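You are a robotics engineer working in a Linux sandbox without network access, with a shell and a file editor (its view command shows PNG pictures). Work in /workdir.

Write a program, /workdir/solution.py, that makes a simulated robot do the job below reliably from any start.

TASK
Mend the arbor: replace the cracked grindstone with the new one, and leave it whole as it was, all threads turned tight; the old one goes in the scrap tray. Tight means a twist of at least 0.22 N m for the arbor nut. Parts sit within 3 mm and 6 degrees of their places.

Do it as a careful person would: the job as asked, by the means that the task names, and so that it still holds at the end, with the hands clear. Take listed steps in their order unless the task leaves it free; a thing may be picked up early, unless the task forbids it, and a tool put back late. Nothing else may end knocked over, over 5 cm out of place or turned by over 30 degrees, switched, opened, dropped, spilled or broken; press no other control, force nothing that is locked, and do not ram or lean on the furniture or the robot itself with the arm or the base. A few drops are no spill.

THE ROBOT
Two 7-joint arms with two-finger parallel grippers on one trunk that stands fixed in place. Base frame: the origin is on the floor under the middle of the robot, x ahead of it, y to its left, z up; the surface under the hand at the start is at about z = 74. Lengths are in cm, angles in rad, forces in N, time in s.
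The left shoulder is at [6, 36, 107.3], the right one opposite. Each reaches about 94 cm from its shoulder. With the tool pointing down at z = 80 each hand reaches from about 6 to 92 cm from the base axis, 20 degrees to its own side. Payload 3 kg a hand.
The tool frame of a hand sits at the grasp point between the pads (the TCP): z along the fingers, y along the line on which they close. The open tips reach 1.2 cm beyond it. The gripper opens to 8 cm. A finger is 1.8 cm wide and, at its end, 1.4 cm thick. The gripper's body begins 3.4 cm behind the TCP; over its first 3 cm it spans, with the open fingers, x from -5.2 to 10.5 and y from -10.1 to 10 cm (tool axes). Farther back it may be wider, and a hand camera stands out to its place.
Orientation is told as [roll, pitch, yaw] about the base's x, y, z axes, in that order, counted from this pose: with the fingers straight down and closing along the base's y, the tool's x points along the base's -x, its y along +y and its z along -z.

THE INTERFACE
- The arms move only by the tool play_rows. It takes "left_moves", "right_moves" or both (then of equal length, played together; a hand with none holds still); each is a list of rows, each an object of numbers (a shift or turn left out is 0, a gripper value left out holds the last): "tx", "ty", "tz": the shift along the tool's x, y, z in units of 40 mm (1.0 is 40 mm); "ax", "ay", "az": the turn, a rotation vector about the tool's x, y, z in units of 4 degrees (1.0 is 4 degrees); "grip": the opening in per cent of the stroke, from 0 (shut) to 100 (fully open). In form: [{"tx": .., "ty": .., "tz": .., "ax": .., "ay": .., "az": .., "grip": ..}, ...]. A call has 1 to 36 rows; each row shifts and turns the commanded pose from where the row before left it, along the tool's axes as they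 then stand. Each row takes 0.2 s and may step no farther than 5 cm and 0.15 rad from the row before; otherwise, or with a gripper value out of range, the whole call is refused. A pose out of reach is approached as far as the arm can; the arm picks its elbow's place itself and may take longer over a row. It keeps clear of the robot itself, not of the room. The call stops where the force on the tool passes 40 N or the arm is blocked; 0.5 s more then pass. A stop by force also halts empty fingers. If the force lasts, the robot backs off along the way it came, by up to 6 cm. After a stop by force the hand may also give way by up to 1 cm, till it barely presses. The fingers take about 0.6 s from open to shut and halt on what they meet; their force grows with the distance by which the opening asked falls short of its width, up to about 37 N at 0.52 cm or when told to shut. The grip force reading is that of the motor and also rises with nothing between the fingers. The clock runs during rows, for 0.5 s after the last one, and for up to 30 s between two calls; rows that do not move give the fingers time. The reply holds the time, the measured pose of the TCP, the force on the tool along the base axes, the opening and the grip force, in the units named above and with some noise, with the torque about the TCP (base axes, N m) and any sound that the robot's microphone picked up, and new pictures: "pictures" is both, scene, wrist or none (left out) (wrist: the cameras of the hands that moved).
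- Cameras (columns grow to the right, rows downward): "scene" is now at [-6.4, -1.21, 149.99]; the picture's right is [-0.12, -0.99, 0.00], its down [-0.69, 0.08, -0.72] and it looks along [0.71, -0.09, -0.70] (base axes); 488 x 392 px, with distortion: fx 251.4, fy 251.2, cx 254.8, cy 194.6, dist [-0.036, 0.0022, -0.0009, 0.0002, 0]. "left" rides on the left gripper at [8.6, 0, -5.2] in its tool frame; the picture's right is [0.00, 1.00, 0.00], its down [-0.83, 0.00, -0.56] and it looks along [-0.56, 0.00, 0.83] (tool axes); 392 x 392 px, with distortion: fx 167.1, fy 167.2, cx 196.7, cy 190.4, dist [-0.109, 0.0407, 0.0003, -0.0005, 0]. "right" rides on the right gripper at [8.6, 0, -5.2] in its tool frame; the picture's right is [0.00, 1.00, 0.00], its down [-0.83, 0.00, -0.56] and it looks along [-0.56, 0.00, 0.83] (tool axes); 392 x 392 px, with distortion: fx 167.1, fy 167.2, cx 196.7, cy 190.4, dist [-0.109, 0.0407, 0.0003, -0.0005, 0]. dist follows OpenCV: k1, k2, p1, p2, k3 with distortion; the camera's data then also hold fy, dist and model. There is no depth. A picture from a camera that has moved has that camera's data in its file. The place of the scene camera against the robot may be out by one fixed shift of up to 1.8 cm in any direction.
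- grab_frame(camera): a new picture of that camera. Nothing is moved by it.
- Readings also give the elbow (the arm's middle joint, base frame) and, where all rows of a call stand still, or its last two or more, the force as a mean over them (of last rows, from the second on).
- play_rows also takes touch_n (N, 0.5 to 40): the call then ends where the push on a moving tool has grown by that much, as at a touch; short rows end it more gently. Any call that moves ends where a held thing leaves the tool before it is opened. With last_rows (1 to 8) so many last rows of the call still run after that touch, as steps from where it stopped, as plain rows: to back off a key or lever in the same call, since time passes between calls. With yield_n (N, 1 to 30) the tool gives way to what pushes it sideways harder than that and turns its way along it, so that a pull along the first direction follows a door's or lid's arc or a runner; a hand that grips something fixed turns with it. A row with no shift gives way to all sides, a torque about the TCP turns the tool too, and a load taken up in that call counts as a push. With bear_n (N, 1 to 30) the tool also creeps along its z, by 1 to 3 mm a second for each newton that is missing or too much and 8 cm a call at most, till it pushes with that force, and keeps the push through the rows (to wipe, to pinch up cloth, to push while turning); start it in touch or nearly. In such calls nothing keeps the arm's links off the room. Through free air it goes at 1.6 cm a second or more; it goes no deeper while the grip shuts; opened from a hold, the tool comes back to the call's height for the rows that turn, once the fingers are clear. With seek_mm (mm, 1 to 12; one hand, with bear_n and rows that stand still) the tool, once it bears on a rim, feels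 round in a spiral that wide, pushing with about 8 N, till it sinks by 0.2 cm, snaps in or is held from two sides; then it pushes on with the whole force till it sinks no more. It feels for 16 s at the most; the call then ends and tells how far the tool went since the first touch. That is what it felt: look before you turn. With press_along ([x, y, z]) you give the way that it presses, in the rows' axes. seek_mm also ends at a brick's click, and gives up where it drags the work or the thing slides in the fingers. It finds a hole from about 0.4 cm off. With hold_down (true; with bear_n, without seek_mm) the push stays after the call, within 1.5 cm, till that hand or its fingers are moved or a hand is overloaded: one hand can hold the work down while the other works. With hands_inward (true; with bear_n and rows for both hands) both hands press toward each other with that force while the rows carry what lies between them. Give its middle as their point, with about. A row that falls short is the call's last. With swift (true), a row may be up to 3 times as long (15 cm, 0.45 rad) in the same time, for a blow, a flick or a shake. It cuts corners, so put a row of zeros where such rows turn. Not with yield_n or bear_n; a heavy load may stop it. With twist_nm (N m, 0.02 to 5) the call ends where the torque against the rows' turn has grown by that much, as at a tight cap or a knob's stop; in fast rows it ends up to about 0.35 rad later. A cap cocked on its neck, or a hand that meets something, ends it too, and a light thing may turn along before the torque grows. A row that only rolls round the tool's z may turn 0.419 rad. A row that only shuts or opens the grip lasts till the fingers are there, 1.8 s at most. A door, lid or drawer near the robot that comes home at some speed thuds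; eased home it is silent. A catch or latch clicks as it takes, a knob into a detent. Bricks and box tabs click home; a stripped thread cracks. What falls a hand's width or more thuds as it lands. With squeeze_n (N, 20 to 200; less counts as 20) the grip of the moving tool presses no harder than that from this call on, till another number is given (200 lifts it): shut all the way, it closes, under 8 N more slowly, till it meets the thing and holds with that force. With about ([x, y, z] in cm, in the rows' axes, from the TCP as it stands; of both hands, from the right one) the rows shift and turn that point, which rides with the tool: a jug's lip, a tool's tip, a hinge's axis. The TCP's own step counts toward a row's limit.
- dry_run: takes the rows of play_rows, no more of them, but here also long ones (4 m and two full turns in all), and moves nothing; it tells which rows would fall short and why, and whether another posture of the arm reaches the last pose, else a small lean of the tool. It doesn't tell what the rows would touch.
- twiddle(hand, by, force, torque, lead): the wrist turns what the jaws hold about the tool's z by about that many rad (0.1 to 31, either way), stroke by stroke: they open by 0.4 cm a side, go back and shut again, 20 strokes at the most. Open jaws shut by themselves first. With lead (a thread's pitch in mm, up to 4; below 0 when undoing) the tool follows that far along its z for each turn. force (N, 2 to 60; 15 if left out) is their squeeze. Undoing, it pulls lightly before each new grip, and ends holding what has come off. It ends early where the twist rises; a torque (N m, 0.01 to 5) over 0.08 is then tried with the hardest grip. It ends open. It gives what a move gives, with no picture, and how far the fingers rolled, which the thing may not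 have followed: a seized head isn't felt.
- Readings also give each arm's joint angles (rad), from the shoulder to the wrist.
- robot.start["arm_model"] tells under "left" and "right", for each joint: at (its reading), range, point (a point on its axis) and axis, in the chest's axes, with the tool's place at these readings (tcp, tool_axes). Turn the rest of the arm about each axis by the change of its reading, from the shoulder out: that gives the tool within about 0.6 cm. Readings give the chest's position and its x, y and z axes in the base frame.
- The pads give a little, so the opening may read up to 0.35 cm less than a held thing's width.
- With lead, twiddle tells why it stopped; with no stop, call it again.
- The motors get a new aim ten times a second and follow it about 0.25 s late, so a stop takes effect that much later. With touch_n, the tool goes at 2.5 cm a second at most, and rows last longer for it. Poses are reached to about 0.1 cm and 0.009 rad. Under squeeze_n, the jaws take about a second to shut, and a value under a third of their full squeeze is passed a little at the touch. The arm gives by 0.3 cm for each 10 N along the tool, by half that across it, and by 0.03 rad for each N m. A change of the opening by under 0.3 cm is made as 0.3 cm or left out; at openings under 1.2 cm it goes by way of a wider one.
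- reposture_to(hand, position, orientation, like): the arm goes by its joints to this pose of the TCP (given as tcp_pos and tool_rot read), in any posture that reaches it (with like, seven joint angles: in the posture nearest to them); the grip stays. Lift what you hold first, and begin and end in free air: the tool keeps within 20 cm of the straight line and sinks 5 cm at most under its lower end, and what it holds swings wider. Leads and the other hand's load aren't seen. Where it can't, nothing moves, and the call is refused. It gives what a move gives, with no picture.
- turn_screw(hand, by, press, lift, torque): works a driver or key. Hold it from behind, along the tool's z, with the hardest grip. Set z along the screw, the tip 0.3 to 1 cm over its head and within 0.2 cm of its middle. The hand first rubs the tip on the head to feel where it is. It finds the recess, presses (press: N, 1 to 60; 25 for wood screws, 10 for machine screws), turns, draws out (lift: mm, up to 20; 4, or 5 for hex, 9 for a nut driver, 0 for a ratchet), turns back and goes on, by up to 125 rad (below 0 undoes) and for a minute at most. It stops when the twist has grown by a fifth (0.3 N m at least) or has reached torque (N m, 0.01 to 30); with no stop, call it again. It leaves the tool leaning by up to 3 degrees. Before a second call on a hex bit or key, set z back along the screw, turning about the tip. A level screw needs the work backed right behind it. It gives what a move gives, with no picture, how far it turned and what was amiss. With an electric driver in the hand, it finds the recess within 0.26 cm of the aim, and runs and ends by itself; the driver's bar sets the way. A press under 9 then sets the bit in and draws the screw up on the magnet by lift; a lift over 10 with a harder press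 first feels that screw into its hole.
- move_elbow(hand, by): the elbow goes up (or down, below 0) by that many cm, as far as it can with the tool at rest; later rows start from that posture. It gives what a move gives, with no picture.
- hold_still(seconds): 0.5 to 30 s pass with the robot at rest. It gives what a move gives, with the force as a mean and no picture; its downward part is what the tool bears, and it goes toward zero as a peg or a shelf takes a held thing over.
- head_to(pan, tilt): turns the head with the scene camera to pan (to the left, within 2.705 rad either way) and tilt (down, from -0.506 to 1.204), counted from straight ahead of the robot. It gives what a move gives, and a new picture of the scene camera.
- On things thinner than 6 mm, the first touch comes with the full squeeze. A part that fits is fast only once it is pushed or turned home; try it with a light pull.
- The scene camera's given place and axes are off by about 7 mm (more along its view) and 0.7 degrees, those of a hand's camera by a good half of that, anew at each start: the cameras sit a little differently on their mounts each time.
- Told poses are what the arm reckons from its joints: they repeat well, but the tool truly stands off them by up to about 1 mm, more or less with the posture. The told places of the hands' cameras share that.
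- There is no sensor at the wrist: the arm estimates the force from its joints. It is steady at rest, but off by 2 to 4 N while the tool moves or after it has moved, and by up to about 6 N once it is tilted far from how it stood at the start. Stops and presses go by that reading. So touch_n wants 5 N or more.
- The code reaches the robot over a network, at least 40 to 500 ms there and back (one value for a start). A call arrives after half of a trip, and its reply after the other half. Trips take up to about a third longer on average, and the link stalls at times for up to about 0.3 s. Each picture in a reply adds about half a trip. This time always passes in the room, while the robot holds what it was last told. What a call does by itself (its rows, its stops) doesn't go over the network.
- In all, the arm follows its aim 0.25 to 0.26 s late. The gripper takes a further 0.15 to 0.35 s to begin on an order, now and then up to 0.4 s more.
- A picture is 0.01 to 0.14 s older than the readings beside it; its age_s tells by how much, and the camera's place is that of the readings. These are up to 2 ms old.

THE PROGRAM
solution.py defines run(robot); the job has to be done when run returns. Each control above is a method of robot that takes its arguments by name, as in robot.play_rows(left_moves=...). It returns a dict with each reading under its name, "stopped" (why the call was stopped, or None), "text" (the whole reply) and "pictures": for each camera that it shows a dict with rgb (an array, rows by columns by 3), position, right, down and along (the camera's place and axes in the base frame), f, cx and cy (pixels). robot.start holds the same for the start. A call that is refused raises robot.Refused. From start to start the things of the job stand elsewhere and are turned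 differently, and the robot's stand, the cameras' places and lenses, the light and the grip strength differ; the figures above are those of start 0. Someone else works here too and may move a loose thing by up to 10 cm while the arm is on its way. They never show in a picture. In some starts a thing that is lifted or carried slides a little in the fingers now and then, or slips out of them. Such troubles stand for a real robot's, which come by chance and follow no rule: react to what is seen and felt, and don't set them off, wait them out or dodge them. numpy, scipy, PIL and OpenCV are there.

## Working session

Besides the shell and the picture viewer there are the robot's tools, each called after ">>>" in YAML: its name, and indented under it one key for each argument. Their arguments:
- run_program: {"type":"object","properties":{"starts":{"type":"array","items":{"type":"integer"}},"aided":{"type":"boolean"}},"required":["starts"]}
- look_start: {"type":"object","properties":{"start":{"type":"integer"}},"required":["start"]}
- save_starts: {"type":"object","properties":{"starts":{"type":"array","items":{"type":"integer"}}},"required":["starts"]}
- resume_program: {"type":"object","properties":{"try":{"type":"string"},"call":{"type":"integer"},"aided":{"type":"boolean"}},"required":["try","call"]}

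Start 0 reads:
t: 0.0
left_tcp_pos: [59.37, 15.55, 105.63]
left_tool_rot: [-0.002, 0.002, 0.0]
left_force: [0.1, 0.0, 0.0]
left_moment: [-0.01, 0.0, 0.0]
left_finger_gap: 8.0
left_grasp_force: 0.1
left_joint angles: [0.26, 0.086, 0.108, 2.002, -0.009, 1.058, 0.372]
left_elbow: [16.29, 32.3, 138.09]
right_tcp_pos: [49.0, -30.66, 108.67]
right_tool_rot: [0.001, 0.002, -0.004]
right_force: [0.0, 0.0, 0.0]
right_moment: [0.0, 0.0, 0.01]
right_finger_gap: 8.0
right_grasp_force: 0.1
right_joint angles: [0.037, -0.358, 0.082, 2.407, 0.033, 1.093, 0.099]
right_elbow: [2.6, -35.4, 139.8]
chest position: [0.0, -0.0, 107.3]
chest axes: [[1.0, 0.0, 0.0], [0.0, 1.0, 0.0], [0.0, 0.0, 1.0]]
head pan, tilt: [-0.12, 0.771]
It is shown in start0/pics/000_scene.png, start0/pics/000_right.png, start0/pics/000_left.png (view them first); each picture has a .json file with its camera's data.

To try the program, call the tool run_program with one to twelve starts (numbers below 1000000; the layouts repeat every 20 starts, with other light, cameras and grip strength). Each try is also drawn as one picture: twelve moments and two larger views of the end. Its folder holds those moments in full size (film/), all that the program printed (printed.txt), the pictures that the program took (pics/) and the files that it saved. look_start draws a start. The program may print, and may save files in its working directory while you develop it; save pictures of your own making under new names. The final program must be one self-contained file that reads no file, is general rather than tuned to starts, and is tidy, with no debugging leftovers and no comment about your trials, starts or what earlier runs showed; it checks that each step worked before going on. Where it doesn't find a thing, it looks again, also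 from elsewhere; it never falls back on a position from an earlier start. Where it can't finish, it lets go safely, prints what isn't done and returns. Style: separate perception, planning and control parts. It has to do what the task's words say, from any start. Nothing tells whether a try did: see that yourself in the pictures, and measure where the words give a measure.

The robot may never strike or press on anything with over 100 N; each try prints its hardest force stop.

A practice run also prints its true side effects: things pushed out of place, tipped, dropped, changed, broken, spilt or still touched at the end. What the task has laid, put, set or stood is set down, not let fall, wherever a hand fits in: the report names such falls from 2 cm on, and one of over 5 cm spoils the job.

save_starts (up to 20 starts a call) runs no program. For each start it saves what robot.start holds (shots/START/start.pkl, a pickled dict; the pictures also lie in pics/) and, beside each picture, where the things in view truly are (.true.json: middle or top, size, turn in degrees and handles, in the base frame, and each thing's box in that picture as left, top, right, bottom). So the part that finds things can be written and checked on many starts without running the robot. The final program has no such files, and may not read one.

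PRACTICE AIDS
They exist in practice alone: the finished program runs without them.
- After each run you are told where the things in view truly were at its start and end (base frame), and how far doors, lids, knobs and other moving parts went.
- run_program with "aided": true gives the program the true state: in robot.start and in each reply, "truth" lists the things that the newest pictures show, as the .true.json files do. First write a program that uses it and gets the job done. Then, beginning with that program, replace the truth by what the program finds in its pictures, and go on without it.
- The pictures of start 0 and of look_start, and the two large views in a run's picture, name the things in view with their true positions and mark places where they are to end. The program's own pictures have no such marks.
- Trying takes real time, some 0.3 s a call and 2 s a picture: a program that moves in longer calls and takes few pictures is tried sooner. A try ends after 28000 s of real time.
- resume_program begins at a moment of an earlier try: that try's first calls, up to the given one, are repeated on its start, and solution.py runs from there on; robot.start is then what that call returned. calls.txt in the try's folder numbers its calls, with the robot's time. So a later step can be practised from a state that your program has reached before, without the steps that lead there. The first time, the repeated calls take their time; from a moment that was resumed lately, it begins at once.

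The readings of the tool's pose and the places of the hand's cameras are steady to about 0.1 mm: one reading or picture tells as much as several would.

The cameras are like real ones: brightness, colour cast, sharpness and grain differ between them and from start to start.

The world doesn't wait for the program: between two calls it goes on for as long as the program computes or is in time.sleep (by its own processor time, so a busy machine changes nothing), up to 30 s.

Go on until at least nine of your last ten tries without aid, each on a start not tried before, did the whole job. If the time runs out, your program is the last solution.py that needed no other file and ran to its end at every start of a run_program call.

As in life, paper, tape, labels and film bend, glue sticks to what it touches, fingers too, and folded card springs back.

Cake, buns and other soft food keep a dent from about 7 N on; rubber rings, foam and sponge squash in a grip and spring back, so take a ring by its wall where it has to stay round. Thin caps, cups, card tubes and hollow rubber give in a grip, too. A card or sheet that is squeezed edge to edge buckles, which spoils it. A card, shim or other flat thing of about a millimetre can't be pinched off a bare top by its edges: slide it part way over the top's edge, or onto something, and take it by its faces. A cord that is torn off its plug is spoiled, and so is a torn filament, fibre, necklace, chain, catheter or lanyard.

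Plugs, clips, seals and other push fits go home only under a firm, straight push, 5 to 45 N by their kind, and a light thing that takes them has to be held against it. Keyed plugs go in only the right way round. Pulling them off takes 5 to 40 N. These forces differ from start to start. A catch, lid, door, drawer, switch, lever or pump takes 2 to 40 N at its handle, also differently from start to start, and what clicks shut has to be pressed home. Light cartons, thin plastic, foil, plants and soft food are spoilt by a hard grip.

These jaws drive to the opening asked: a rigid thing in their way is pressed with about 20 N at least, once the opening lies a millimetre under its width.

```bash
cd /workdir; ls -laR . | head -50; cat start0/pics/*.json; python3 -c "import cv2, scipy, numpy; print(cv2.__version__, scipy.__version__, numpy.__version__)"; nproc; free -g
```

```text
.:
total 16
drwxr-xr-x  4 agent agent 4096 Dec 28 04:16 .
drwxr-xr-x 22 root  root  4096 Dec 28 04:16 ..
drwxr-xr-x  2 agent agent 4096 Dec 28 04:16 pics
drwxr-xr-x  3 agent agent 4096 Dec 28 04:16 start0

./pics:
total 8
drwxr-xr-x 2 agent agent 4096 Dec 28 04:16 .
drwxr-xr-x 4 agent agent 4096 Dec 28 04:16 ..

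./start0:
total 12
drwxr-xr-x 3 agent agent 4096 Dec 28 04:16 .
drwxr-xr-x 4 agent agent 4096 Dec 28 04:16 ..
drwxr-xr-x 2 agent agent 4096 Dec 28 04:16 pics

./start0/pics:
total 684
drwxr-xr-x 2 agent agent   4096 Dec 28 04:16 .
drwxr-xr-x 3 agent agent   4096 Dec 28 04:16 ..
-rw-r--r-- 1 agent agent    271 Jan  1  1970 000_left.json
-rw-r--r-- 1 agent agent 197491 Jan  1  1970 000_left.png
-rw-r--r-- 1 agent agent    273 Jan  1  1970 000_right.json
-rw-r--r-- 1 agent agent 232547 Jan  1  1970 000_right.png
-rw-r--r-- 1 agent agent    274 Jan  1  1970 000_scene.json
-rw-r--r-- 1 agent agent 243885 Jan  1  1970 000_scene.png
{"position": [50.8, 15.61, 110.93], "right": [-0.0018, 1.0, -0.0024], "down": [0.8274, 0.0029, 0.5617], "along": [0.5617, -0.001, -0.8274], "f": 167.1, "cx": 196.7, "cy": 190.4, "fy": 167.2, "dist": [-0.109, 0.0407, 0.0003, -0.0005, 0], "model": "radial", "age_s": 0.045}{"position": [40.45, -30.62, 113.8], "right": [0.0022, 1.0, -0.0001], "down": [0.8267, -0.0018, 0.5626], "along": [0.5626, -0.0014, -0.8267], "f": 167.1, "cx": 196.7, "cy": 190.4, "fy": 167.2, "dist": [-0.109, 0.0407, 0.0003, -0.0005, 0], "model": "radial", "age_s": 0.038}{"position": [-6.4, -1.21, 149.99], "right": [-0.1198, -0.9928, 0.0], "down": [-0.6922, 0.0836, -0.7168], "along": [0.7117, -0.0859, -0.6973], "f": 251.4, "cx": 254.8, "cy": 194.6, "fy": 251.2, "dist": [-0.036, 0.0022, -0.0009, 0.0002, 0], "model": "radial", "age_s": 0.022}4.12.0 1.16.1 2.3.5
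2
               total        used        free      shared  buff/cache   available
Mem:               3           0           3           0           0           3
Swap:              0           0           0
```

View /workdir/start0/pics/000_scene.png

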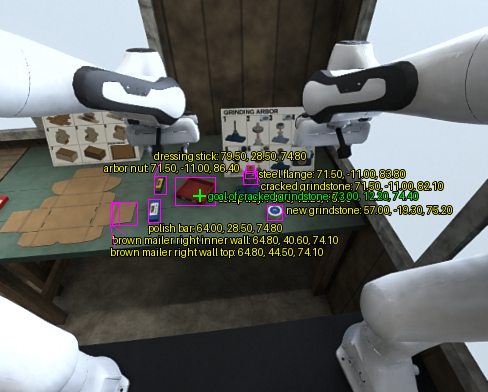

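View /workdir/start0/pics/000_right.png

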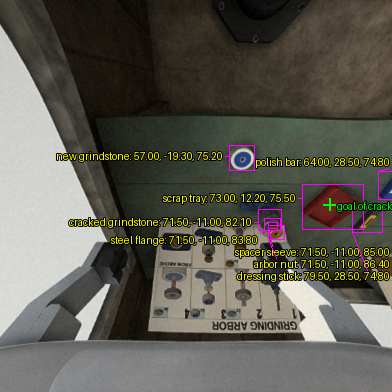

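View /workdir/start0/pics/000_left.png

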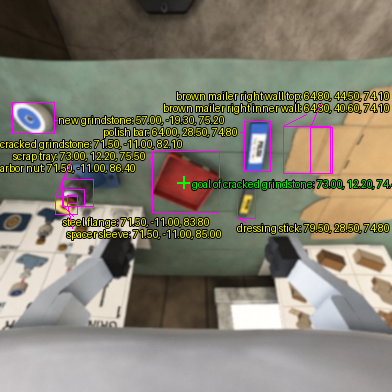

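>>> save_starts:
  starts: [0,1,2,3,4,5,6,7,8,9,10,11,12,13,14,15,16,17,18,19]

```text
shots/0: start.pkl, pics/000_scene.true.json, pics/000_right.true.json, pics/000_left.true.json
shots/1: start.pkl, pics/000_scene.true.json, pics/000_right.true.json, pics/000_left.true.json
shots/2: start.pkl, pics/000_scene.true.json, pics/000_right.true.json, pics/000_left.true.json
shots/3: start.pkl, pics/000_scene.true.json, pics/000_right.true.json, pics/000_left.true.json
shots/4: start.pkl, pics/000_scene.true.json, pics/000_right.true.json, pics/000_left.true.json
shots/5: start.pkl, pics/000_scene.true.json, pics/000_right.true.json, pics/000_left.true.json
shots/6: start.pkl, pics/000_scene.true.json, pics/000_right.true.json, pics/000_left.true.json
shots/7: start.pkl, pics/000_scene.true.json, pics/000_right.true.json, pics/000_left.true.json
shots/8: start.pkl, pics/000_scene.true.json, pics/000_right.true.json, pics/000_left.true.json
shots/9: start.pkl, pics/000_scene.true.json, pics/000_right.true.json, pics/000_left.true.json
shots/10: start.pkl, pics/000_scene.true.json, pics/000_right.true.json, pics/000_left.true.json
shots/11: start.pkl, pics/000_scene.true.json, pics/000_right.true.json, pics/000_left.true.json
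shots/12: start.pkl, pics/000_scene.true.json, pics/000_right.true.json, pics/000_left.true.json
shots/13: start.pkl, pics/000_scene.true.json, pics/000_right.true.json, pics/000_left.true.json
shots/14: start.pkl, pics/000_scene.true.json, pics/000_right.true.json, pics/000_left.true.json
shots/15: start.pkl, pics/000_scene.true.json, pics/000_right.true.json, pics/000_left.true.json
shots/16: start.pkl, pics/000_scene.true.json, pics/000_right.true.json, pics/000_left.true.json
shots/17: start.pkl, pics/000_scene.true.json, pics/000_right.true.json, pics/000_left.true.json
shots/18: start.pkl, pics/000_scene.true.json, pics/000_right.true.json, pics/000_left.true.json
shots/19: start.pkl, pics/000_scene.true.json, pics/000_right.true.json, pics/000_left.true.json
```

```bash
cd /workdir; ls shots/0 shots/0/pics; cat shots/0/pics/000_scene.true.json; echo; python3 -c "
import pickle
d=pickle.load(open('shots/0/start.pkl','rb'))
for k,v in d.items():
    if k=='pictures':
        for c,p in v.items(): print(c,{a:(b if a!='rgb' else b.shape) for a,b in p.items()})
    else: print(k,':',v)
"
```

```text
shots/0:
pics
start.pkl

shots/0/pics:
000_left.json
000_left.png
000_left.true.json
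000_right.json
000_right.png
000_right.true.json
000_scene.json
000_scene.png
000_scene.true.json
{"time_s": 0.0, "things": [{"name": "new grindstone", "centre": [57.0, -19.3, 75.2], "size": [5.6, 5.6, 2.5], "yaw": 134.0, "tilt": 0, "foot_top_z": [74.0, 76.5], "box": [267, 205, 282, 220]}, {"name": "steel flange", "centre": [71.5, -11.0, 83.8], "size": [3.8, 3.8, 0.9], "yaw": -90.0, "tilt": 0, "foot_top_z": [83.4, 84.3], "box": [245, 171, 255, 178]}, {"name": "spacer sleeve", "centre": [71.5, -11.0, 85.0], "size": [2.2, 2.2, 1.4], "yaw": -90.0, "tilt": 0, "foot_top_z": [84.3, 85.7]}, {"name": "arbor nut", "centre": [71.5, -11.0, 86.4], "size": [3.4, 3.4, 1.5], "yaw": -90.0, "tilt": 0, "foot_top_z": [85.7, 87.2], "box": [246, 165, 254, 173]}, {"name": "cracked grindstone", "centre": [71.5, -11.0, 82.1], "size": [5.6, 5.6, 2.5], "yaw": -90.0, "tilt": 0, "foot_top_z": [80.9, 83.4], "box": [243, 171, 257, 184]}, {"name": "arbor tray", "top": [73.0, 12.2, 74.4], "size": [12.4, 11.4], "yaw": -118.0}, {"name": "polish bar", "centre": [64.0, 28.5, 74.8], "size": [11.0, 3.6, 1.7], "yaw": 3.0, "tilt": 0, "foot_top_z": [74.0, 75.7], "box": [148, 199, 160, 222]}, {"name": "scrap tray", "centre": [73.0, 12.2, 75.5], "size": [13.0, 12.0, 3.0], "yaw": -118.0, "tilt": 0, "foot_top_z": [74.0, 77.0], "box": [175, 177, 215, 205]}, {"name": "dressing stick", "centre": [79.5, 28.5, 74.8], "size": [10.0, 2.5, 1.7], "yaw": -4.0, "tilt": 0, "foot_top_z": [74.0, 75.7], "box": [154, 176, 166, 194]}, {"name": "brown mailer right inner wall", "centre": [64.8, 40.6, 74.1], "handles": [[64.8, 37.8, 74.1]], "moves": "turns", "axis": [-1.0, 0.0, 0.0], "pivot": [64.8, 44.2, 74.1], "now": 0.0, "shut_open": [90.0, 0.0], "box": [112, 202, 137, 225]}, {"name": "brown mailer right wall top", "centre": [64.8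, 44.5, 74.1], "moves": "turns", "axis": [-1.0, 0.0, 0.0], "pivot": [64.8, 44.9, 74.1], "now": 0.0, "shut_open": [90.0, 0.0], "box": [110, 203, 119, 225]}]}
stopped : None
text : t: 0.0
left_tcp_pos: [59.37, 15.55, 105.63]
left_tool_rot: [-0.002, 0.002, 0.0]
left_force: [0.1, 0.0, 0.0]
left_moment: [-0.01, 0.0, 0.0]
left_finger_gap: 8.0
left_grasp_force: 0.1
left_joint angles: [0.26, 0.086, 0.108, 2.002, -0.009, 1.058, 0.372]
left_elbow: [16.29, 32.3, 138.09]
right_tcp_pos: [49.0, -30.66, 108.67]
right_tool_rot: [0.001, 0.002, -0.004]
right_force: [0.0, 0.0, 0.0]
right_moment: [0.0, 0.0, 0.01]
right_finger_gap: 8.0
right_grasp_force: 0.1
right_joint angles: [0.037, -0.358, 0.082, 2.407, 0.033, 1.093, 0.099]
right_elbow: [2.6, -35.4, 139.8]
chest position: [0.0, -0.0, 107.3]
chest axes: [[1.0, 0.0, 0.0], [0.0, 1.0, 0.0], [0.0, 0.0, 1.0]]
head pan, tilt: [-0.12, 0.771]
t : 0.0
left_tcp_pos : [59.37, 15.55, 105.63]
left_tool_rot : [-0.002, 0.002, 0.0]
left_force : [0.1, 0.0, 0.0]
left_moment : [-0.01, 0.0, 0.0]
left_finger_gap : 8.0
left_grasp_force : 0.1
left_joint angles : [0.26, 0.086, 0.108, 2.002, -0.009, 1.058, 0.372]
left_elbow : [16.29, 32.3, 138.09]
right_tcp_pos : [49.0, -30.66, 108.67]
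right_tool_rot : [0.001, 0.002, -0.004]
right_force : [0.0, 0.0, 0.0]
right_moment : [0.0, 0.0, 0.01]
right_finger_gap : 8.0
right_grasp_force : 0.1
right_joint angles : [0.037, -0.358, 0.082, 2.407, 0.033, 1.093, 0.099]
right_elbow : [2.6, -35.4, 139.8]
chest position : [0.0, -0.0, 107.3]
chest axes : [[1.0, 0.0, 0.0], [0.0, 1.0, 0.0], [0.0, 0.0, 1.0]]
head pan, tilt : [-0.12, 0.771]
scene {'position': array([ -6.4 ,  -1.21, 149.99]), 'right': array([-0.1198, -0.9928,  0.    ]), 'down': array([-0.6922,  0.0836, -0.7168]), 'along': array([ 0.7117, -0.0859, -0.6973]), 'f': 251.4, 'cx': 254.8, 'cy': 194.6, 'fy': 251.2, 'dist': array([-0.036 ,  0.0022, -0.0009,  0.0002,  0.    ]), 'model': 'radial', 'age_s': 0.022, 'rgb': (392, 488, 3)}
right {'position': array([ 40.45, -30.62, 113.8 ]), 'right': array([ 2.2e-03,  1.0e+00, -1.0e-04]), 'down': array([ 0.8267, -0.0018,  0.5626]), 'along': array([ 0.5626, -0.0014, -0.8267]), 'f': 167.1, 'cx': 196.7, 'cy': 190.4, 'fy': 167.2, 'dist': array([-0.109 ,  0.0407,  0.0003, -0.0005,  0.    ]), 'model': 'radial', 'age_s': 0.038, 'rgb': (392, 392, 3)}
left {'position': array([ 50.8 ,  15.61, 110.93]), 'right': array([-0.0018,  1.    , -0.0024]), 'down': array([0.8274, 0.0029, 0.5617]), 'along': array([ 0.5617, -0.001 , -0.8274]), 'f': 167.1, 'cx': 196.7, 'cy': 190.4, 'fy': 167.2, 'dist': array([-0.109 ,  0.0407,  0.0003, -0.0005,  0.    ]), 'model': 'radial', 'age_s': 0.045, 'rgb': (392, 392, 3)}
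arm_model : {'left': {'at': [0.2597, 0.08535, 0.10821, 2.00119, -0.00873, 1.05715, 0.37245], 'range': [[-2.86234, 2.86234], [-1.72788, 1.72788], [-2.86234, 2.86234], [0.10472, 3.03687], [-2.86234, 2.86234], [-0.57596, 3.12414], [-3.64774, 2.07694]], 'point': [[6.0, 36.0, 0.0], [6.0, 36.0, 0.0], [8.6, 35.31, 31.49], [16.27, 32.35, 30.79], [51.21, 18.78, 19.05], [51.21, 18.78, 19.05], [59.39, 15.57, 8.33]], 'axis': [[0.0, 0.0, -1.0], [0.2567, 0.9665, 0.0], [-0.0823, 0.0219, -0.9964], [0.3593, 0.9332, -0.0092], [-0.8105, 0.3169, 0.4927], [0.3633, 0.9317, -0.0017], [0.0021, 0.001, 1.0]], 'slides': [False, False, False, False, False, False, False], 'tcp': [59.37, 15.56, -1.67], 'tool_axes': [[-1.0, -0.0007, 0.0021], [-0.0007, 1.0, -0.001], [-0.0021, -0.001, -1.0]]}, 'right': {'at': [0.03578, -0.35814, 0.08151, 2.40751, 0.03368, 1.0924, 0.09983], 'range': [[-2.86234, 2.86234], [-1.72788, 1.72788], [-2.86234, 2.86234], [0.10472, 3.03687], [-2.86234, 2.86234], [-0.57596, 3.12414], [-3.64774, 2.07694]], 'point': [[6.0, -36.0, 0.0], [6.0, -36.0, 0.0], [-5.07, -36.4, 29.59], [2.6, -35.45, 32.48], [40.27, -31.5, 22.08], [40.27, -31.5, 22.08], [49.02, -30.64, 11.37]], 'axis': [[0.0, 0.0, 1.0], [-0.0359, 0.9994, 0.0], [-0.3503, -0.0126, 0.9365], [-0.1119, 0.9933, -0.0285], [0.8831, 0.0863, -0.4612], [-0.0965, 0.9953, 0.0014], [-0.001, 0.0013, -1.0]], 'slides': [False, False, False, False, False, False, False], 'tcp': [49.01, -30.63, 1.37], 'tool_axes': [[-1.0, 0.0032, 0.0011], [0.0032, 1.0, 0.0013], [-0.001, 0.0013, -1.0]]}}
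```

```bash
cd /workdir; mkdir -p view; python3 -c "
import cv2, numpy as np
for g in range(0,20,4):
    ims=[cv2.imread(f'shots/{i}/pics/000_scene.png') for i in range(g,g+4)]
    ims=[cv2.resize(im,(488*2,392*2),interpolation=cv2.INTER_CUBIC) for im in ims]
    for i,im in enumerate(ims): cv2.putText(im,str(g+i),(10,40),0,1.2,(0,0,255),2)
    cv2.imwrite(f'view/scenes{g}.png',np.vstack([np.hstack(ims[:2]),np.hstack(ims[2:])]))
"
```

```text
(no output)
```

View /workdir/view/scenes0.png

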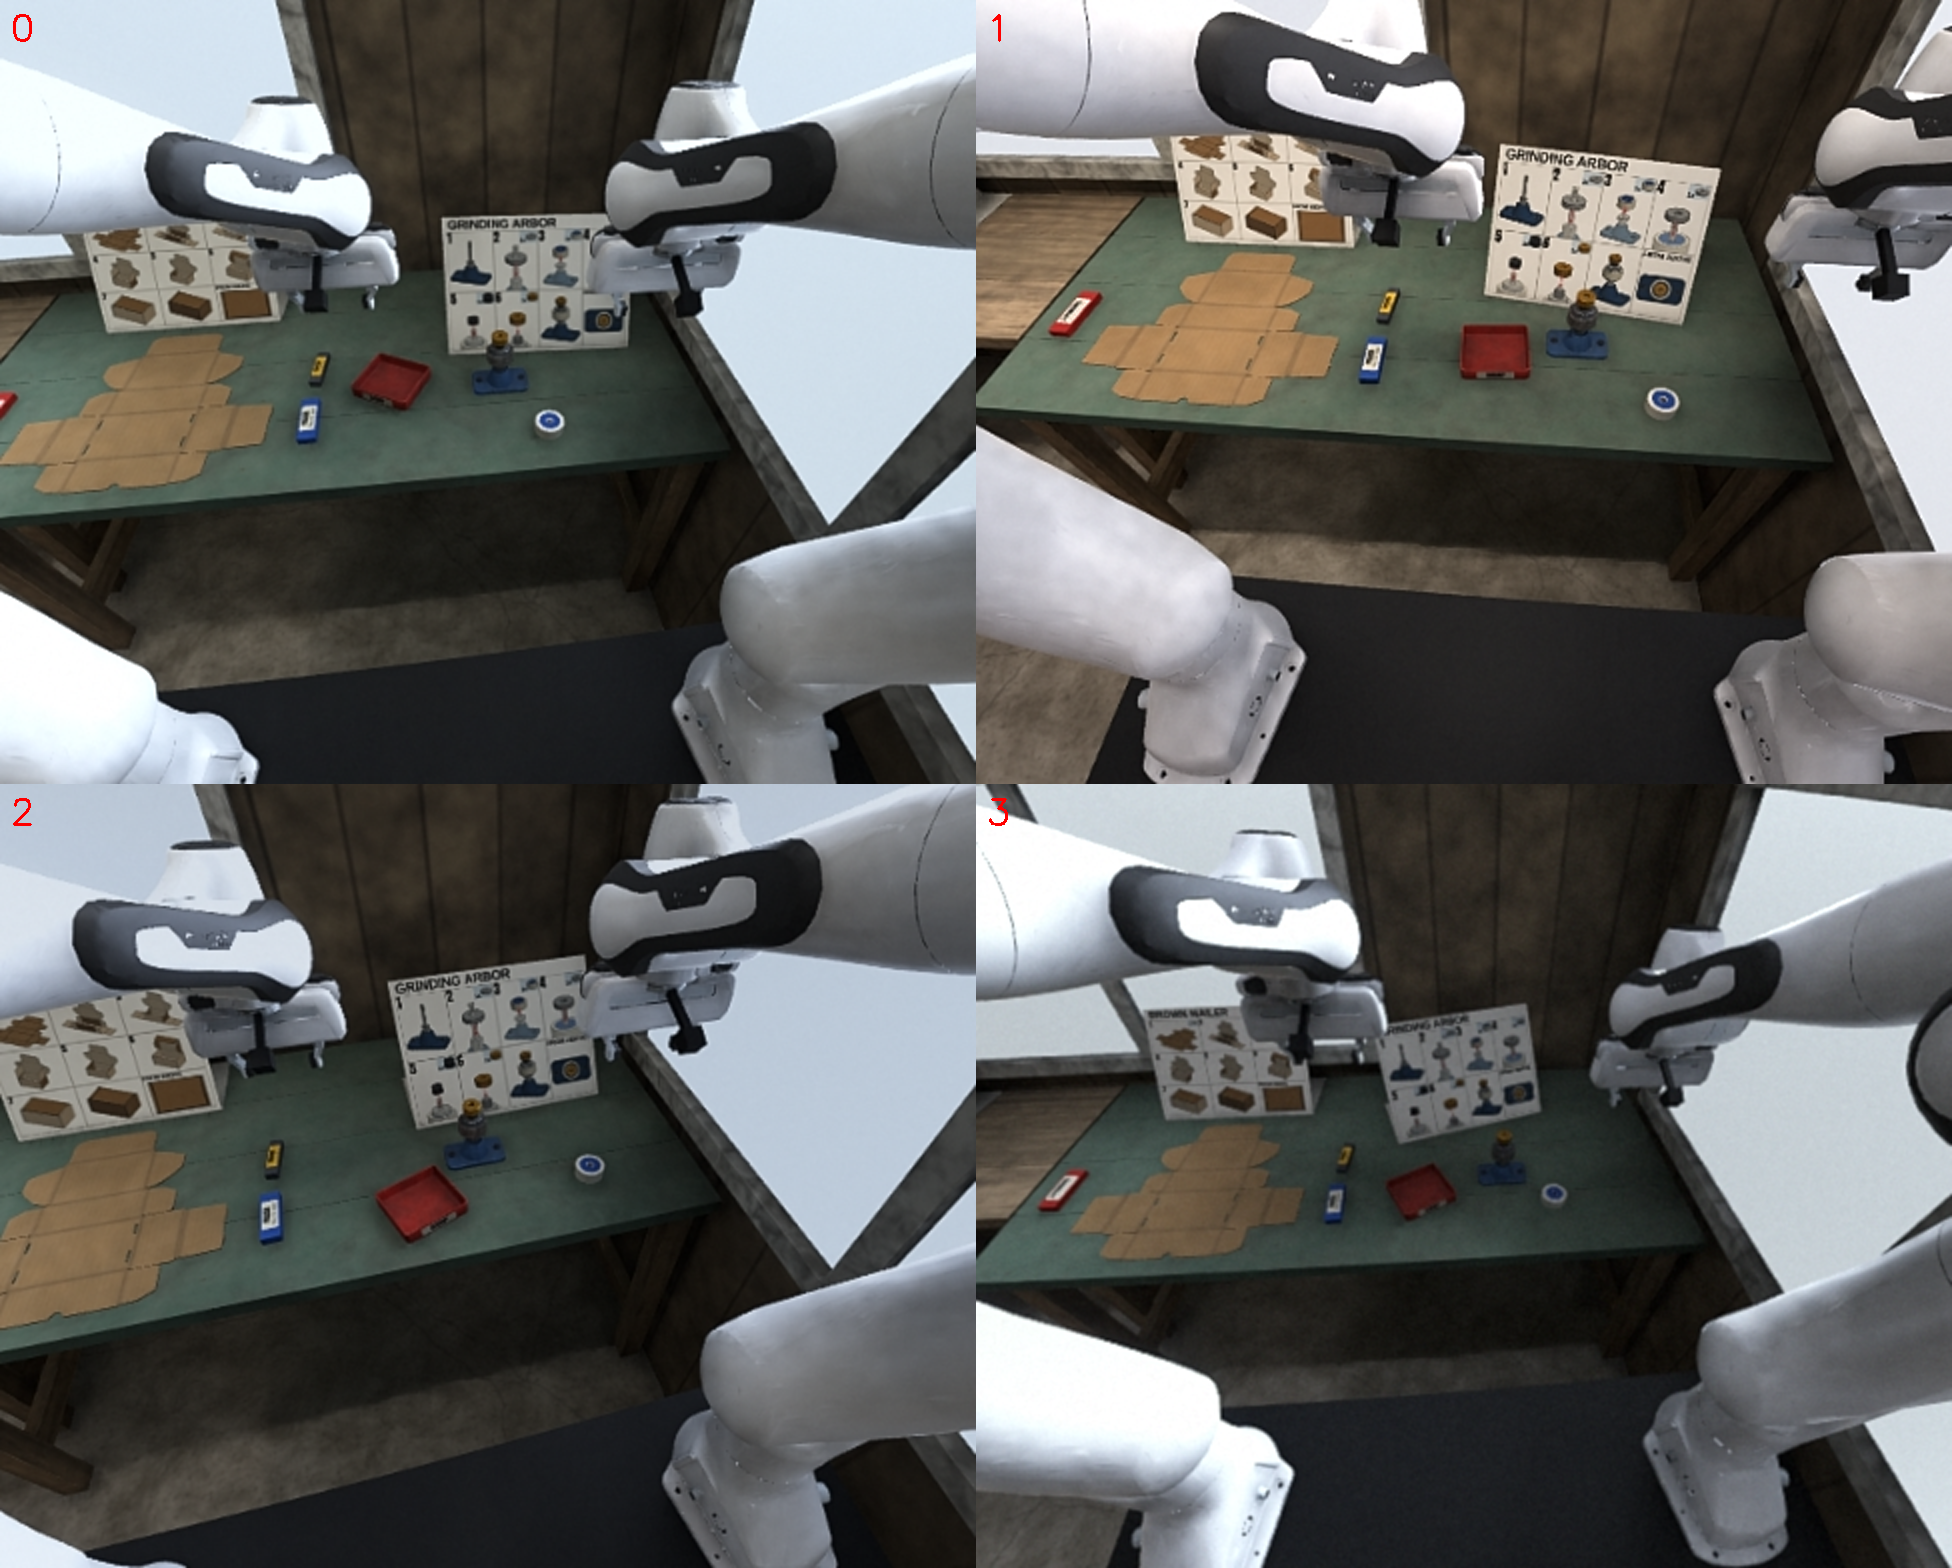

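```bash
cd /workdir; python3 -c "
import json,pickle
for i in range(20):
    T={}
    for c in ['scene','left','right']:
        for t in json.load(open(f'shots/{i}/pics/000_{c}.true.json'))['things']: T[t['name']]=t
    d=pickle.load(open(f'shots/{i}/start.pkl','rb'))
    print(i,'L',d['left_tcp_pos'],'R',d['right_tcp_pos'],d['head pan, tilt'],d['chest position'])
    for n,t in T.items():
        if 'mailer' in n: continue
        print('    ',n,t.get('centre',t.get('top')),t.get('size'),t.get('yaw'),t.get('foot_top_z'))
"
```

```text
0 L [59.37, 15.55, 105.63] R [49.0, -30.66, 108.67] [-0.12, 0.771] [0.0, -0.0, 107.3]
     new grindstone [57.0, -19.3, 75.2] [5.6, 5.6, 2.5] 134.0 [74.0, 76.5]
     steel flange [71.5, -11.0, 83.8] [3.8, 3.8, 0.9] -90.0 [83.4, 84.3]
     spacer sleeve [71.5, -11.0, 85.0] [2.2, 2.2, 1.4] -90.0 [84.3, 85.7]
     arbor nut [71.5, -11.0, 86.4] [3.4, 3.4, 1.5] -90.0 [85.7, 87.2]
     cracked grindstone [71.5, -11.0, 82.1] [5.6, 5.6, 2.5] -90.0 [80.9, 83.4]
     arbor tray [73.0, 12.2, 74.4] [12.4, 11.4] -118.0 None
     polish bar [64.0, 28.5, 74.8] [11.0, 3.6, 1.7] 3.0 [74.0, 75.7]
     scrap tray [73.0, 12.2, 75.5] [13.0, 12.0, 3.0] -118.0 [74.0, 77.0]
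     dressing stick [79.5, 28.5, 74.8] [10.0, 2.5, 1.7] -4.0 [74.0, 75.7]
1 L [52.65, 16.71, 108.13] R [49.25, -38.88, 106.77] [0.079, 0.887] [-0.01, 0.01, 107.32]
     new grindstone [52.0, -25.6, 75.2] [5.6, 5.6, 2.5] -51.0 [74.0, 76.5]
     steel flange [66.5, -11.0, 83.8] [3.8, 3.8, 0.9] -90.0 [83.4, 84.3]
     spacer sleeve [66.5, -11.0, 85.0] [2.2, 2.2, 1.4] -90.0 [84.3, 85.7]
     arbor nut [66.5, -11.0, 86.4] [3.4, 3.4, 1.5] -90.0 [85.7, 87.2]
     cracked grindstone [66.5, -11.0, 82.1] [5.6, 5.6, 2.5] -90.0 [80.9, 83.4]
     arbor tray [62.3, 5.1, 74.4] [12.4, 11.4] -86.0 None
     polish bar [59.0, 28.5, 74.8] [11.0, 3.6, 1.7] 3.0 [74.0, 75.7]
     scrap tray [62.3, 5.1, 75.5] [13.0, 12.0, 3.0] -86.0 [74.0, 77.0]
     dressing stick [74.5, 28.5, 74.8] [10.0, 2.5, 1.7] -4.0 [74.0, 75.7]
2 L [64.71, 12.52, 106.02] R [49.81, -36.6, 110.25] [-0.262, 0.817] [0.01, 0.0, 107.3]
     new grindstone [60.7, -36.8, 75.2] [5.6, 5.6, 2.5] -76.0 [74.0, 76.5]
     steel flange [71.5, -16.0, 83.8] [3.8, 3.8, 0.9] -90.0 [83.4, 84.3]
     spacer sleeve [71.5, -16.0, 85.0] [2.2, 2.2, 1.4] -90.0 [84.3, 85.7]
     arbor nut [71.5, -16.0, 86.4] [3.4, 3.4, 1.5] -90.0 [85.7, 87.2]
     cracked grindstone [71.5, -16.0, 82.1] [5.6, 5.6, 2.5] -90.0 [80.9, 83.4]
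     arbor tray [60.0, -3.7, 74.4] [12.4, 11.4] -68.0 None
     polish bar [64.0, 23.5, 74.8] [11.0, 3.6, 1.7] 3.0 [74.0, 75.7]
     scrap tray [60.0, -3.7, 75.5] [13.0, 12.0, 3.0] -68.0 [74.0, 77.0]
     dressing stick [79.5, 23.5, 74.8] [10.0, 2.5, 1.7] -4.0 [74.0, 75.7]
3 L [54.7, 19.89, 114.94] R [54.17, -33.96, 104.89] [-0.075, 0.784] [0.01, -0.0, 107.29]
     new grindstone [57.3, -22.2, 75.2] [5.6, 5.6, 2.5] -159.0 [74.0, 76.5]
     steel flange [66.5, -11.0, 83.8] [3.8, 3.8, 0.9] -90.0 [83.4, 84.3]
     spacer sleeve [66.5, -11.0, 85.0] [2.2, 2.2, 1.4] -90.0 [84.3, 85.7]
     arbor nut [66.5, -11.0, 86.4] [3.4, 3.4, 1.5] -90.0 [85.7, 87.2]
     cracked grindstone [66.5, -11.0, 82.1] [5.6, 5.6, 2.5] -90.0 [80.9, 83.4]
     arbor tray [61.0, 8.9, 74.4] [12.4, 11.4] -63.0 None
     polish bar [59.0, 28.5, 74.8] [11.0, 3.6, 1.7] 3.0 [74.0, 75.7]
     scrap tray [61.0, 8.9, 75.5] [13.0, 12.0, 3.0] -63.0 [74.0, 77.0]
4 L [68.09, 12.05, 114.15] R [52.23, -33.63, 106.29] [-0.021, 0.838] [0.02, 0.01, 107.29]
     new grindstone [68.0, -9.3, 75.2] [5.6, 5.6, 2.5] -176.0 [74.0, 76.5]
     steel flange [61.5, -16.0, 83.8] [3.8, 3.8, 0.9] -90.0 [83.4, 84.3]
     spacer sleeve [61.5, -16.0, 85.0] [2.2, 2.2, 1.4] -90.0 [84.3, 85.7]
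     arbor nut [61.5, -16.0, 86.4] [3.4, 3.4, 1.5] -90.0 [85.7, 87.2]
     cracked grindstone [61.5, -16.0, 82.1] [5.6, 5.6, 2.5] -90.0 [80.9, 83.4]
     arbor tray [54.1, 5.7, 74.4] [12.4, 11.4] -60.0 None
     leaflet [86.8, -4.5, 87.3] [42.0, 19.3, 26.5] -102.0 [74.0, 100.5]
     dressing stick [69.5, 23.5, 74.8] [10.0, 2.5, 1.7] -4.0 [74.0, 75.7]
     scrap tray [54.1, 5.7, 75.5] [13.0, 12.0, 3.0] -60.0 [74.0, 77.0]
     polish bar [54.0, 23.5, 74.8] [11.0, 3.6, 1.7] 3.0 [74.0, 75.7]
5 L [56.08, 0.27, 109.39] R [52.6, -41.83, 109.75] [-0.119, 1.093] [0.0, -0.0, 107.28]
     new grindstone [40.1, -40.2, 75.2] [5.6, 5.6, 2.5] -126.0 [74.0, 76.5]
     steel flange [46.5, -11.0, 83.8] [3.8, 3.8, 0.9] -90.0 [83.4, 84.3]
     spacer sleeve [46.5, -11.0, 85.0] [2.2, 2.2, 1.4] -90.0 [84.3, 85.7]
     arbor nut [46.5, -11.0, 86.4] [3.4, 3.4, 1.5] -90.0 [85.7, 87.2]
     cracked grindstone [46.5, -11.0, 82.1] [5.6, 5.6, 2.5] -90.0 [80.9, 83.4]
     arbor tray [42.3, 7.6, 74.4] [12.4, 11.4] -108.0 None
     leaflet [69.1, -22.0, 87.3] [42.0, 19.3, 26.5] -100.0 [74.0, 100.5]
     scrap tray [42.3, 7.6, 75.5] [13.0, 12.0, 3.0] -108.0 [74.0, 77.0]
     dressing stick [54.5, 28.5, 74.8] [10.0, 2.5, 1.7] -4.0 [74.0, 75.7]
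6 L [52.06, 13.46, 113.84] R [55.47, -38.67, 105.42] [-0.262, 0.586] [0.01, -0.01, 107.31]
     new grindstone [55.2, -17.1, 75.2] [5.6, 5.6, 2.5] -78.0 [74.0, 76.5]
     steel flange [66.5, -11.0, 83.8] [3.8, 3.8, 0.9] -90.0 [83.4, 84.3]
     spacer sleeve [66.5, -11.0, 85.0] [2.2, 2.2, 1.4] -90.0 [84.3, 85.7]
     arbor nut [66.5, -11.0, 86.4] [3.4, 3.4, 1.5] -90.0 [85.7, 87.2]
     cracked grindstone [66.5, -11.0, 82.1] [5.6, 5.6, 2.5] -90.0 [80.9, 83.4]
     arbor tray [64.8, 9.0, 74.4] [12.4, 11.4] -108.0 None
     scrap tray [64.8, 9.0, 75.5] [13.0, 12.0, 3.0] -108.0 [74.0, 77.0]
     polish bar [59.0, 28.5, 74.8] [11.0, 3.6, 1.7] 3.0 [74.0, 75.7]
7 L [48.51, 0.76, 111.92] R [46.7, -36.72, 115.32] [-0.283, 0.81] [-0.0, 0.0, 107.3]
     new grindstone [63.2, -39.1, 75.2] [5.6, 5.6, 2.5] -15.0 [74.0, 76.5]
     steel flange [66.5, -16.0, 83.8] [3.8, 3.8, 0.9] -90.0 [83.4, 84.3]
     arbor nut [66.5, -16.0, 86.4] [3.4, 3.4, 1.5] -90.0 [85.7, 87.2]
     cracked grindstone [66.5, -16.0, 82.1] [5.6, 5.6, 2.5] -90.0 [80.9, 83.4]
     arbor tray [55.8, -5.5, 74.4] [12.4, 11.4] -100.0 None
     scrap tray [55.8, -5.5, 75.5] [13.0, 12.0, 3.0] -100.0 [74.0, 77.0]
     polish bar [59.0, 23.5, 74.8] [11.0, 3.6, 1.7] 3.0 [74.0, 75.7]
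8 L [60.67, 21.38, 112.58] R [56.99, -30.52, 109.25] [-0.042, 0.768] [-0.0, 0.02, 107.3]
     new grindstone [60.2, -17.8, 75.2] [5.6, 5.6, 2.5] -120.0 [74.0, 76.5]
     steel flange [76.5, -11.0, 83.8] [3.8, 3.8, 0.9] -90.0 [83.4, 84.3]
     spacer sleeve [76.5, -11.0, 85.0] [2.2, 2.2, 1.4] -90.0 [84.3, 85.7]
     arbor nut [76.5, -11.0, 86.4] [3.4, 3.4, 1.5] -90.0 [85.7, 87.2]
     cracked grindstone [76.5, -11.0, 82.1] [5.6, 5.6, 2.5] -90.0 [80.9, 83.4]
     arbor tray [61.6, -4.3, 74.4] [12.4, 11.4] -98.0 None
     polish bar [69.0, 28.5, 74.8] [11.0, 3.6, 1.7] 3.0 [74.0, 75.7]
     scrap tray [61.6, -4.3, 75.5] [13.0, 12.0, 3.0] -98.0 [74.0, 77.0]
9 L [51.83, 14.92, 113.72] R [50.09, -34.31, 107.03] [0.288, 0.962] [-0.0, -0.01, 107.3]
     new grindstone [40.2, -9.0, 75.2] [5.6, 5.6, 2.5] 89.0 [74.0, 76.5]
     steel flange [46.5, -11.0, 83.8] [3.8, 3.8, 0.9] -90.0 [83.4, 84.3]
     spacer sleeve [46.5, -11.0, 85.0] [2.2, 2.2, 1.4] -90.0 [84.3, 85.7]
     arbor nut [46.5, -11.0, 86.4] [3.4, 3.4, 1.5] -90.0 [85.7, 87.2]
     cracked grindstone [46.5, -11.0, 82.1] [5.6, 5.6, 2.5] -90.0 [80.9, 83.4]
     arbor tray [37.0, 6.9, 74.4] [12.4, 11.4] -99.0 None
     dressing stick [54.5, 28.5, 74.8] [10.0, 2.5, 1.7] -4.0 [74.0, 75.7]
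     scrap tray [37.0, 6.9, 75.5] [13.0, 12.0, 3.0] -99.0 [74.0, 77.0]
     leaflet [73.6, -5.3, 87.3] [42.0, 19.3, 26.5] -107.0 [74.0, 100.5]
     polish bar [39.0, 28.5, 74.8] [11.0, 3.6, 1.7] 3.0 [74.0, 75.7]
10 L [67.12, 11.7, 109.92] R [53.42, -35.38, 109.4] [-0.072, 0.803] [-0.01, 0.01, 107.3]
     new grindstone [70.7, -23.4, 75.2] [5.6, 5.6, 2.5] 148.0 [74.0, 76.5]
     steel flange [66.5, -11.0, 83.8] [3.8, 3.8, 0.9] -90.0 [83.4, 84.3]
     spacer sleeve [66.5, -11.0, 85.0] [2.2, 2.2, 1.4] -90.0 [84.3, 85.7]
     arbor nut [66.5, -11.0, 86.4] [3.4, 3.4, 1.5] -90.0 [85.7, 87.2]
     cracked grindstone [66.5, -11.0, 82.1] [5.6, 5.6, 2.5] -90.0 [80.9, 83.4]
     arbor tray [59.5, 11.1, 74.4] [12.4, 11.4] -107.0 None
     scrap tray [59.5, 11.1, 75.5] [13.0, 12.0, 3.0] -107.0 [74.0, 77.0]
     dressing stick [74.5, 28.5, 74.8] [10.0, 2.5, 1.7] -4.0 [74.0, 75.7]
     polish bar [59.0, 28.5, 74.8] [11.0, 3.6, 1.7] 3.0 [74.0, 75.7]
     leaflet [92.9, -7.3, 87.3] [42.0, 19.3, 26.5] -104.0 [74.0, 100.5]
11 L [33.39, 3.04, 114.35] R [42.04, -31.03, 110.69] [-0.063, 0.944] [0.0, 0.01, 107.31]
     new grindstone [44.1, -32.2, 75.2] [5.6, 5.6, 2.5] 71.0 [74.0, 76.5]
     steel flange [46.5, -11.0, 83.8] [3.8, 3.8, 0.9] -90.0 [83.4, 84.3]
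     arbor nut [46.5, -11.0, 86.4] [3.4, 3.4, 1.5] -90.0 [85.7, 87.2]
     cracked grindstone [46.5, -11.0, 82.1] [5.6, 5.6, 2.5] -90.0 [80.9, 83.4]
     arbor tray [41.7, 10.4, 74.4] [12.4, 11.4] -60.0 None
     scrap tray [41.7, 10.4, 75.5] [13.0, 12.0, 3.0] -60.0 [74.0, 77.0]
     leaflet [64.5, -8.2, 87.3] [42.0, 19.3, 26.5] -93.0 [74.0, 100.5]
12 L [48.93, 17.08, 114.24] R [49.48, -29.98, 111.29] [-0.129, 0.627] [0.02, 0.01, 107.3]
     new grindstone [81.4, -30.2, 75.2] [5.6, 5.6, 2.5] 130.0 [74.0, 76.5]
     steel flange [71.5, -11.0, 83.8] [3.8, 3.8, 0.9] -90.0 [83.4, 84.3]
     arbor nut [71.5, -11.0, 86.4] [3.4, 3.4, 1.5] -90.0 [85.7, 87.2]
     cracked grindstone [71.5, -11.0, 82.1] [5.6, 5.6, 2.5] -90.0 [80.9, 83.4]
     arbor tray [61.6, 6.2, 74.4] [12.4, 11.4] -72.0 None
     scrap tray [61.6, 6.2, 75.5] [13.0, 12.0, 3.0] -72.0 [74.0, 77.0]
     polish bar [64.0, 28.5, 74.8] [11.0, 3.6, 1.7] 3.0 [74.0, 75.7]
13 L [65.52, 12.97, 112.67] R [54.74, -24.96, 113.8] [-0.065, 0.705] [0.02, 0.01, 107.29]
     new grindstone [74.1, -27.6, 75.2] [5.6, 5.6, 2.5] -179.0 [74.0, 76.5]
     steel flange [76.5, -11.0, 83.8] [3.8, 3.8, 0.9] -90.0 [83.4, 84.3]
     arbor nut [76.5, -11.0, 86.4] [3.4, 3.4, 1.5] -90.0 [85.7, 87.2]
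     cracked grindstone [76.5, -11.0, 82.1] [5.6, 5.6, 2.5] -90.0 [80.9, 83.4]
     arbor tray [81.2, 10.5, 74.4] [12.4, 11.4] -112.0 None
     polish bar [69.0, 28.5, 74.8] [11.0, 3.6, 1.7] 3.0 [74.0, 75.7]
     scrap tray [81.2, 10.5, 75.5] [13.0, 12.0, 3.0] -112.0 [74.0, 77.0]
14 L [55.25, 14.98, 111.63] R [48.81, -35.16, 114.21] [-0.23, 0.834] [0.01, -0.0, 107.29]
     new grindstone [47.3, -13.4, 75.2] [5.6, 5.6, 2.5] -152.0 [74.0, 76.5]
     steel flange [56.5, -16.0, 83.8] [3.8, 3.8, 0.9] -90.0 [83.4, 84.3]
     spacer sleeve [56.5, -16.0, 85.0] [2.2, 2.2, 1.4] -90.0 [84.3, 85.7]
     arbor nut [56.5, -16.0, 86.4] [3.4, 3.4, 1.5] -90.0 [85.7, 87.2]
     cracked grindstone [56.5, -16.0, 82.1] [5.6, 5.6, 2.5] -90.0 [80.9, 83.4]
     arbor tray [47.3, 1.4, 74.4] [12.4, 11.4] -76.0 None
     polish bar [49.0, 23.5, 74.8] [11.0, 3.6, 1.7] 3.0 [74.0, 75.7]
     dressing stick [64.5, 23.5, 74.8] [10.0, 2.5, 1.7] -4.0 [74.0, 75.7]
     scrap tray [47.3, 1.4, 75.5] [13.0, 12.0, 3.0] -76.0 [74.0, 77.0]
     leaflet [83.7, -4.9, 87.3] [42.0, 19.3, 26.5] -103.0 [74.0, 100.5]
15 L [54.74, 9.33, 114.09] R [54.52, -34.69, 104.8] [-0.173, 0.771] [0.0, -0.01, 107.29]
     new grindstone [78.0, -26.4, 75.2] [5.6, 5.6, 2.5] 161.0 [74.0, 76.5]
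     steel flange [71.5, -21.0, 83.8] [3.8, 3.8, 0.9] -90.0 [83.4, 84.3]
     spacer sleeve [71.5, -21.0, 85.0] [2.2, 2.2, 1.4] -90.0 [84.3, 85.7]
     arbor nut [71.5, -21.0, 86.4] [3.4, 3.4, 1.5] -90.0 [85.7, 87.2]
     cracked grindstone [71.5, -21.0, 82.1] [5.6, 5.6, 2.5] -90.0 [80.9, 83.4]
     arbor tray [69.9, 1.9, 74.4] [12.4, 11.4] -80.0 None
     polish bar [64.0, 18.5, 74.8] [11.0, 3.6, 1.7] 3.0 [74.0, 75.7]
     scrap tray [69.9, 1.9, 75.5] [13.0, 12.0, 3.0] -80.0 [74.0, 77.0]
16 L [58.86, 16.8, 112.19] R [57.78, -36.18, 111.05] [-0.141, 0.792] [-0.0, 0.0, 107.3]
     new grindstone [60.2, -22.6, 75.2] [5.6, 5.6, 2.5] -78.0 [74.0, 76.5]
     steel flange [66.5, -11.0, 83.8] [3.8, 3.8, 0.9] -90.0 [83.4, 84.3]
     spacer sleeve [66.5, -11.0, 85.0] [2.2, 2.2, 1.4] -90.0 [84.3, 85.7]
     arbor nut [66.5, -11.0, 86.4] [3.4, 3.4, 1.5] -90.0 [85.7, 87.2]
     cracked grindstone [66.5, -11.0, 82.1] [5.6, 5.6, 2.5] -90.0 [80.9, 83.4]
     arbor tray [67.2, 7.0, 74.4] [12.4, 11.4] -98.0 None
     polish bar [59.0, 28.5, 74.8] [11.0, 3.6, 1.7] 3.0 [74.0, 75.7]
     scrap tray [67.2, 7.0, 75.5] [13.0, 12.0, 3.0] -98.0 [74.0, 77.0]
     dressing stick [74.5, 28.5, 74.8] [10.0, 2.5, 1.7] -4.0 [74.0, 75.7]
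17 L [51.83, 9.29, 114.63] R [51.12, -28.1, 113.83] [-0.236, 1.108] [0.02, -0.02, 107.31]
     new grindstone [31.8, -10.1, 75.2] [5.6, 5.6, 2.5] 116.0 [74.0, 76.5]
     steel flange [46.5, -11.0, 83.8] [3.8, 3.8, 0.9] -90.0 [83.4, 84.3]
     arbor nut [46.5, -11.0, 86.4] [3.4, 3.4, 1.5] -90.0 [85.7, 87.2]
     cracked grindstone [46.5, -11.0, 82.1] [5.6, 5.6, 2.5] -90.0 [80.9, 83.4]
     arbor tray [37.5, 11.1, 74.4] [12.4, 11.4] -120.0 None
     leaflet [71.3, -2.4, 87.3] [42.0, 19.3, 26.5] -72.0 [74.0, 100.5]
     scrap tray [37.5, 11.1, 75.5] [13.0, 12.0, 3.0] -120.0 [74.0, 77.0]
     dressing stick [54.5, 28.5, 74.8] [10.0, 2.5, 1.7] -4.0 [74.0, 75.7]
18 L [48.58, 0.37, 107.02] R [40.57, -36.41, 114.47] [-0.138, 0.855] [-0.01, 0.01, 107.3]
     new grindstone [57.7, -43.9, 75.2] [5.6, 5.6, 2.5] 91.0 [74.0, 76.5]
     steel flange [56.5, -16.0, 83.8] [3.8, 3.8, 0.9] -90.0 [83.4, 84.3]
     arbor nut [56.5, -16.0, 86.4] [3.4, 3.4, 1.5] -90.0 [85.7, 87.2]
     cracked grindstone [56.5, -16.0, 82.1] [5.6, 5.6, 2.5] -90.0 [80.9, 83.4]
     arbor tray [53.8, 5.5, 74.4] [12.4, 11.4] -63.0 None
     scrap tray [53.8, 5.5, 75.5] [13.0, 12.0, 3.0] -63.0 [74.0, 77.0]
     leaflet [78.3, -3.1, 87.3] [42.0, 19.3, 26.5] -76.0 [74.0, 100.5]
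     polish bar [49.0, 23.5, 74.8] [11.0, 3.6, 1.7] 3.0 [74.0, 75.7]
     dressing stick [64.5, 23.5, 74.8] [10.0, 2.5, 1.7] -4.0 [74.0, 75.7]
19 L [63.99, 18.74, 109.63] R [46.88, -29.89, 114.12] [0.005, 0.81] [-0.0, 0.02, 107.3]
     new grindstone [62.5, -23.4, 75.2] [5.6, 5.6, 2.5] -42.0 [74.0, 76.5]
     steel flange [66.5, -11.0, 83.8] [3.8, 3.8, 0.9] -90.0 [83.4, 84.3]
     spacer sleeve [66.5, -11.0, 85.0] [2.2, 2.2, 1.4] -90.0 [84.3, 85.7]
     arbor nut [66.5, -11.0, 86.4] [3.4, 3.4, 1.5] -90.0 [85.7, 87.2]
     cracked grindstone [66.5, -11.0, 82.1] [5.6, 5.6, 2.5] -90.0 [80.9, 83.4]
     arbor tray [60.8, 3.8, 74.4] [12.4, 11.4] -58.0 None
     polish bar [59.0, 28.5, 74.8] [11.0, 3.6, 1.7] 3.0 [74.0, 75.7]
     dressing stick [74.5, 28.5, 74.8] [10.0, 2.5, 1.7] -4.0 [74.0, 75.7]
     scrap tray [60.8, 3.8, 75.5] [13.0, 12.0, 3.0] -58.0 [74.0, 77.0]
     leaflet [90.4, -3.6, 87.3] [42.0, 19.3, 26.5] -92.0 [74.0, 100.5]
```

```bash
cd /workdir; python3 -c "
import cv2, numpy as np
ims=[cv2.imread(f'shots/{i}/pics/000_scene.png') for i in range(4,20)]
for i,im in enumerate(ims): cv2.putText(im,str(4+i),(10,30),0,1,(0,0,255),2)
cv2.imwrite('view/all.png',np.vstack([np.hstack(ims[k:k+4]) for k in range(0,16,4)]))
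"
```

```text
(no output)
```

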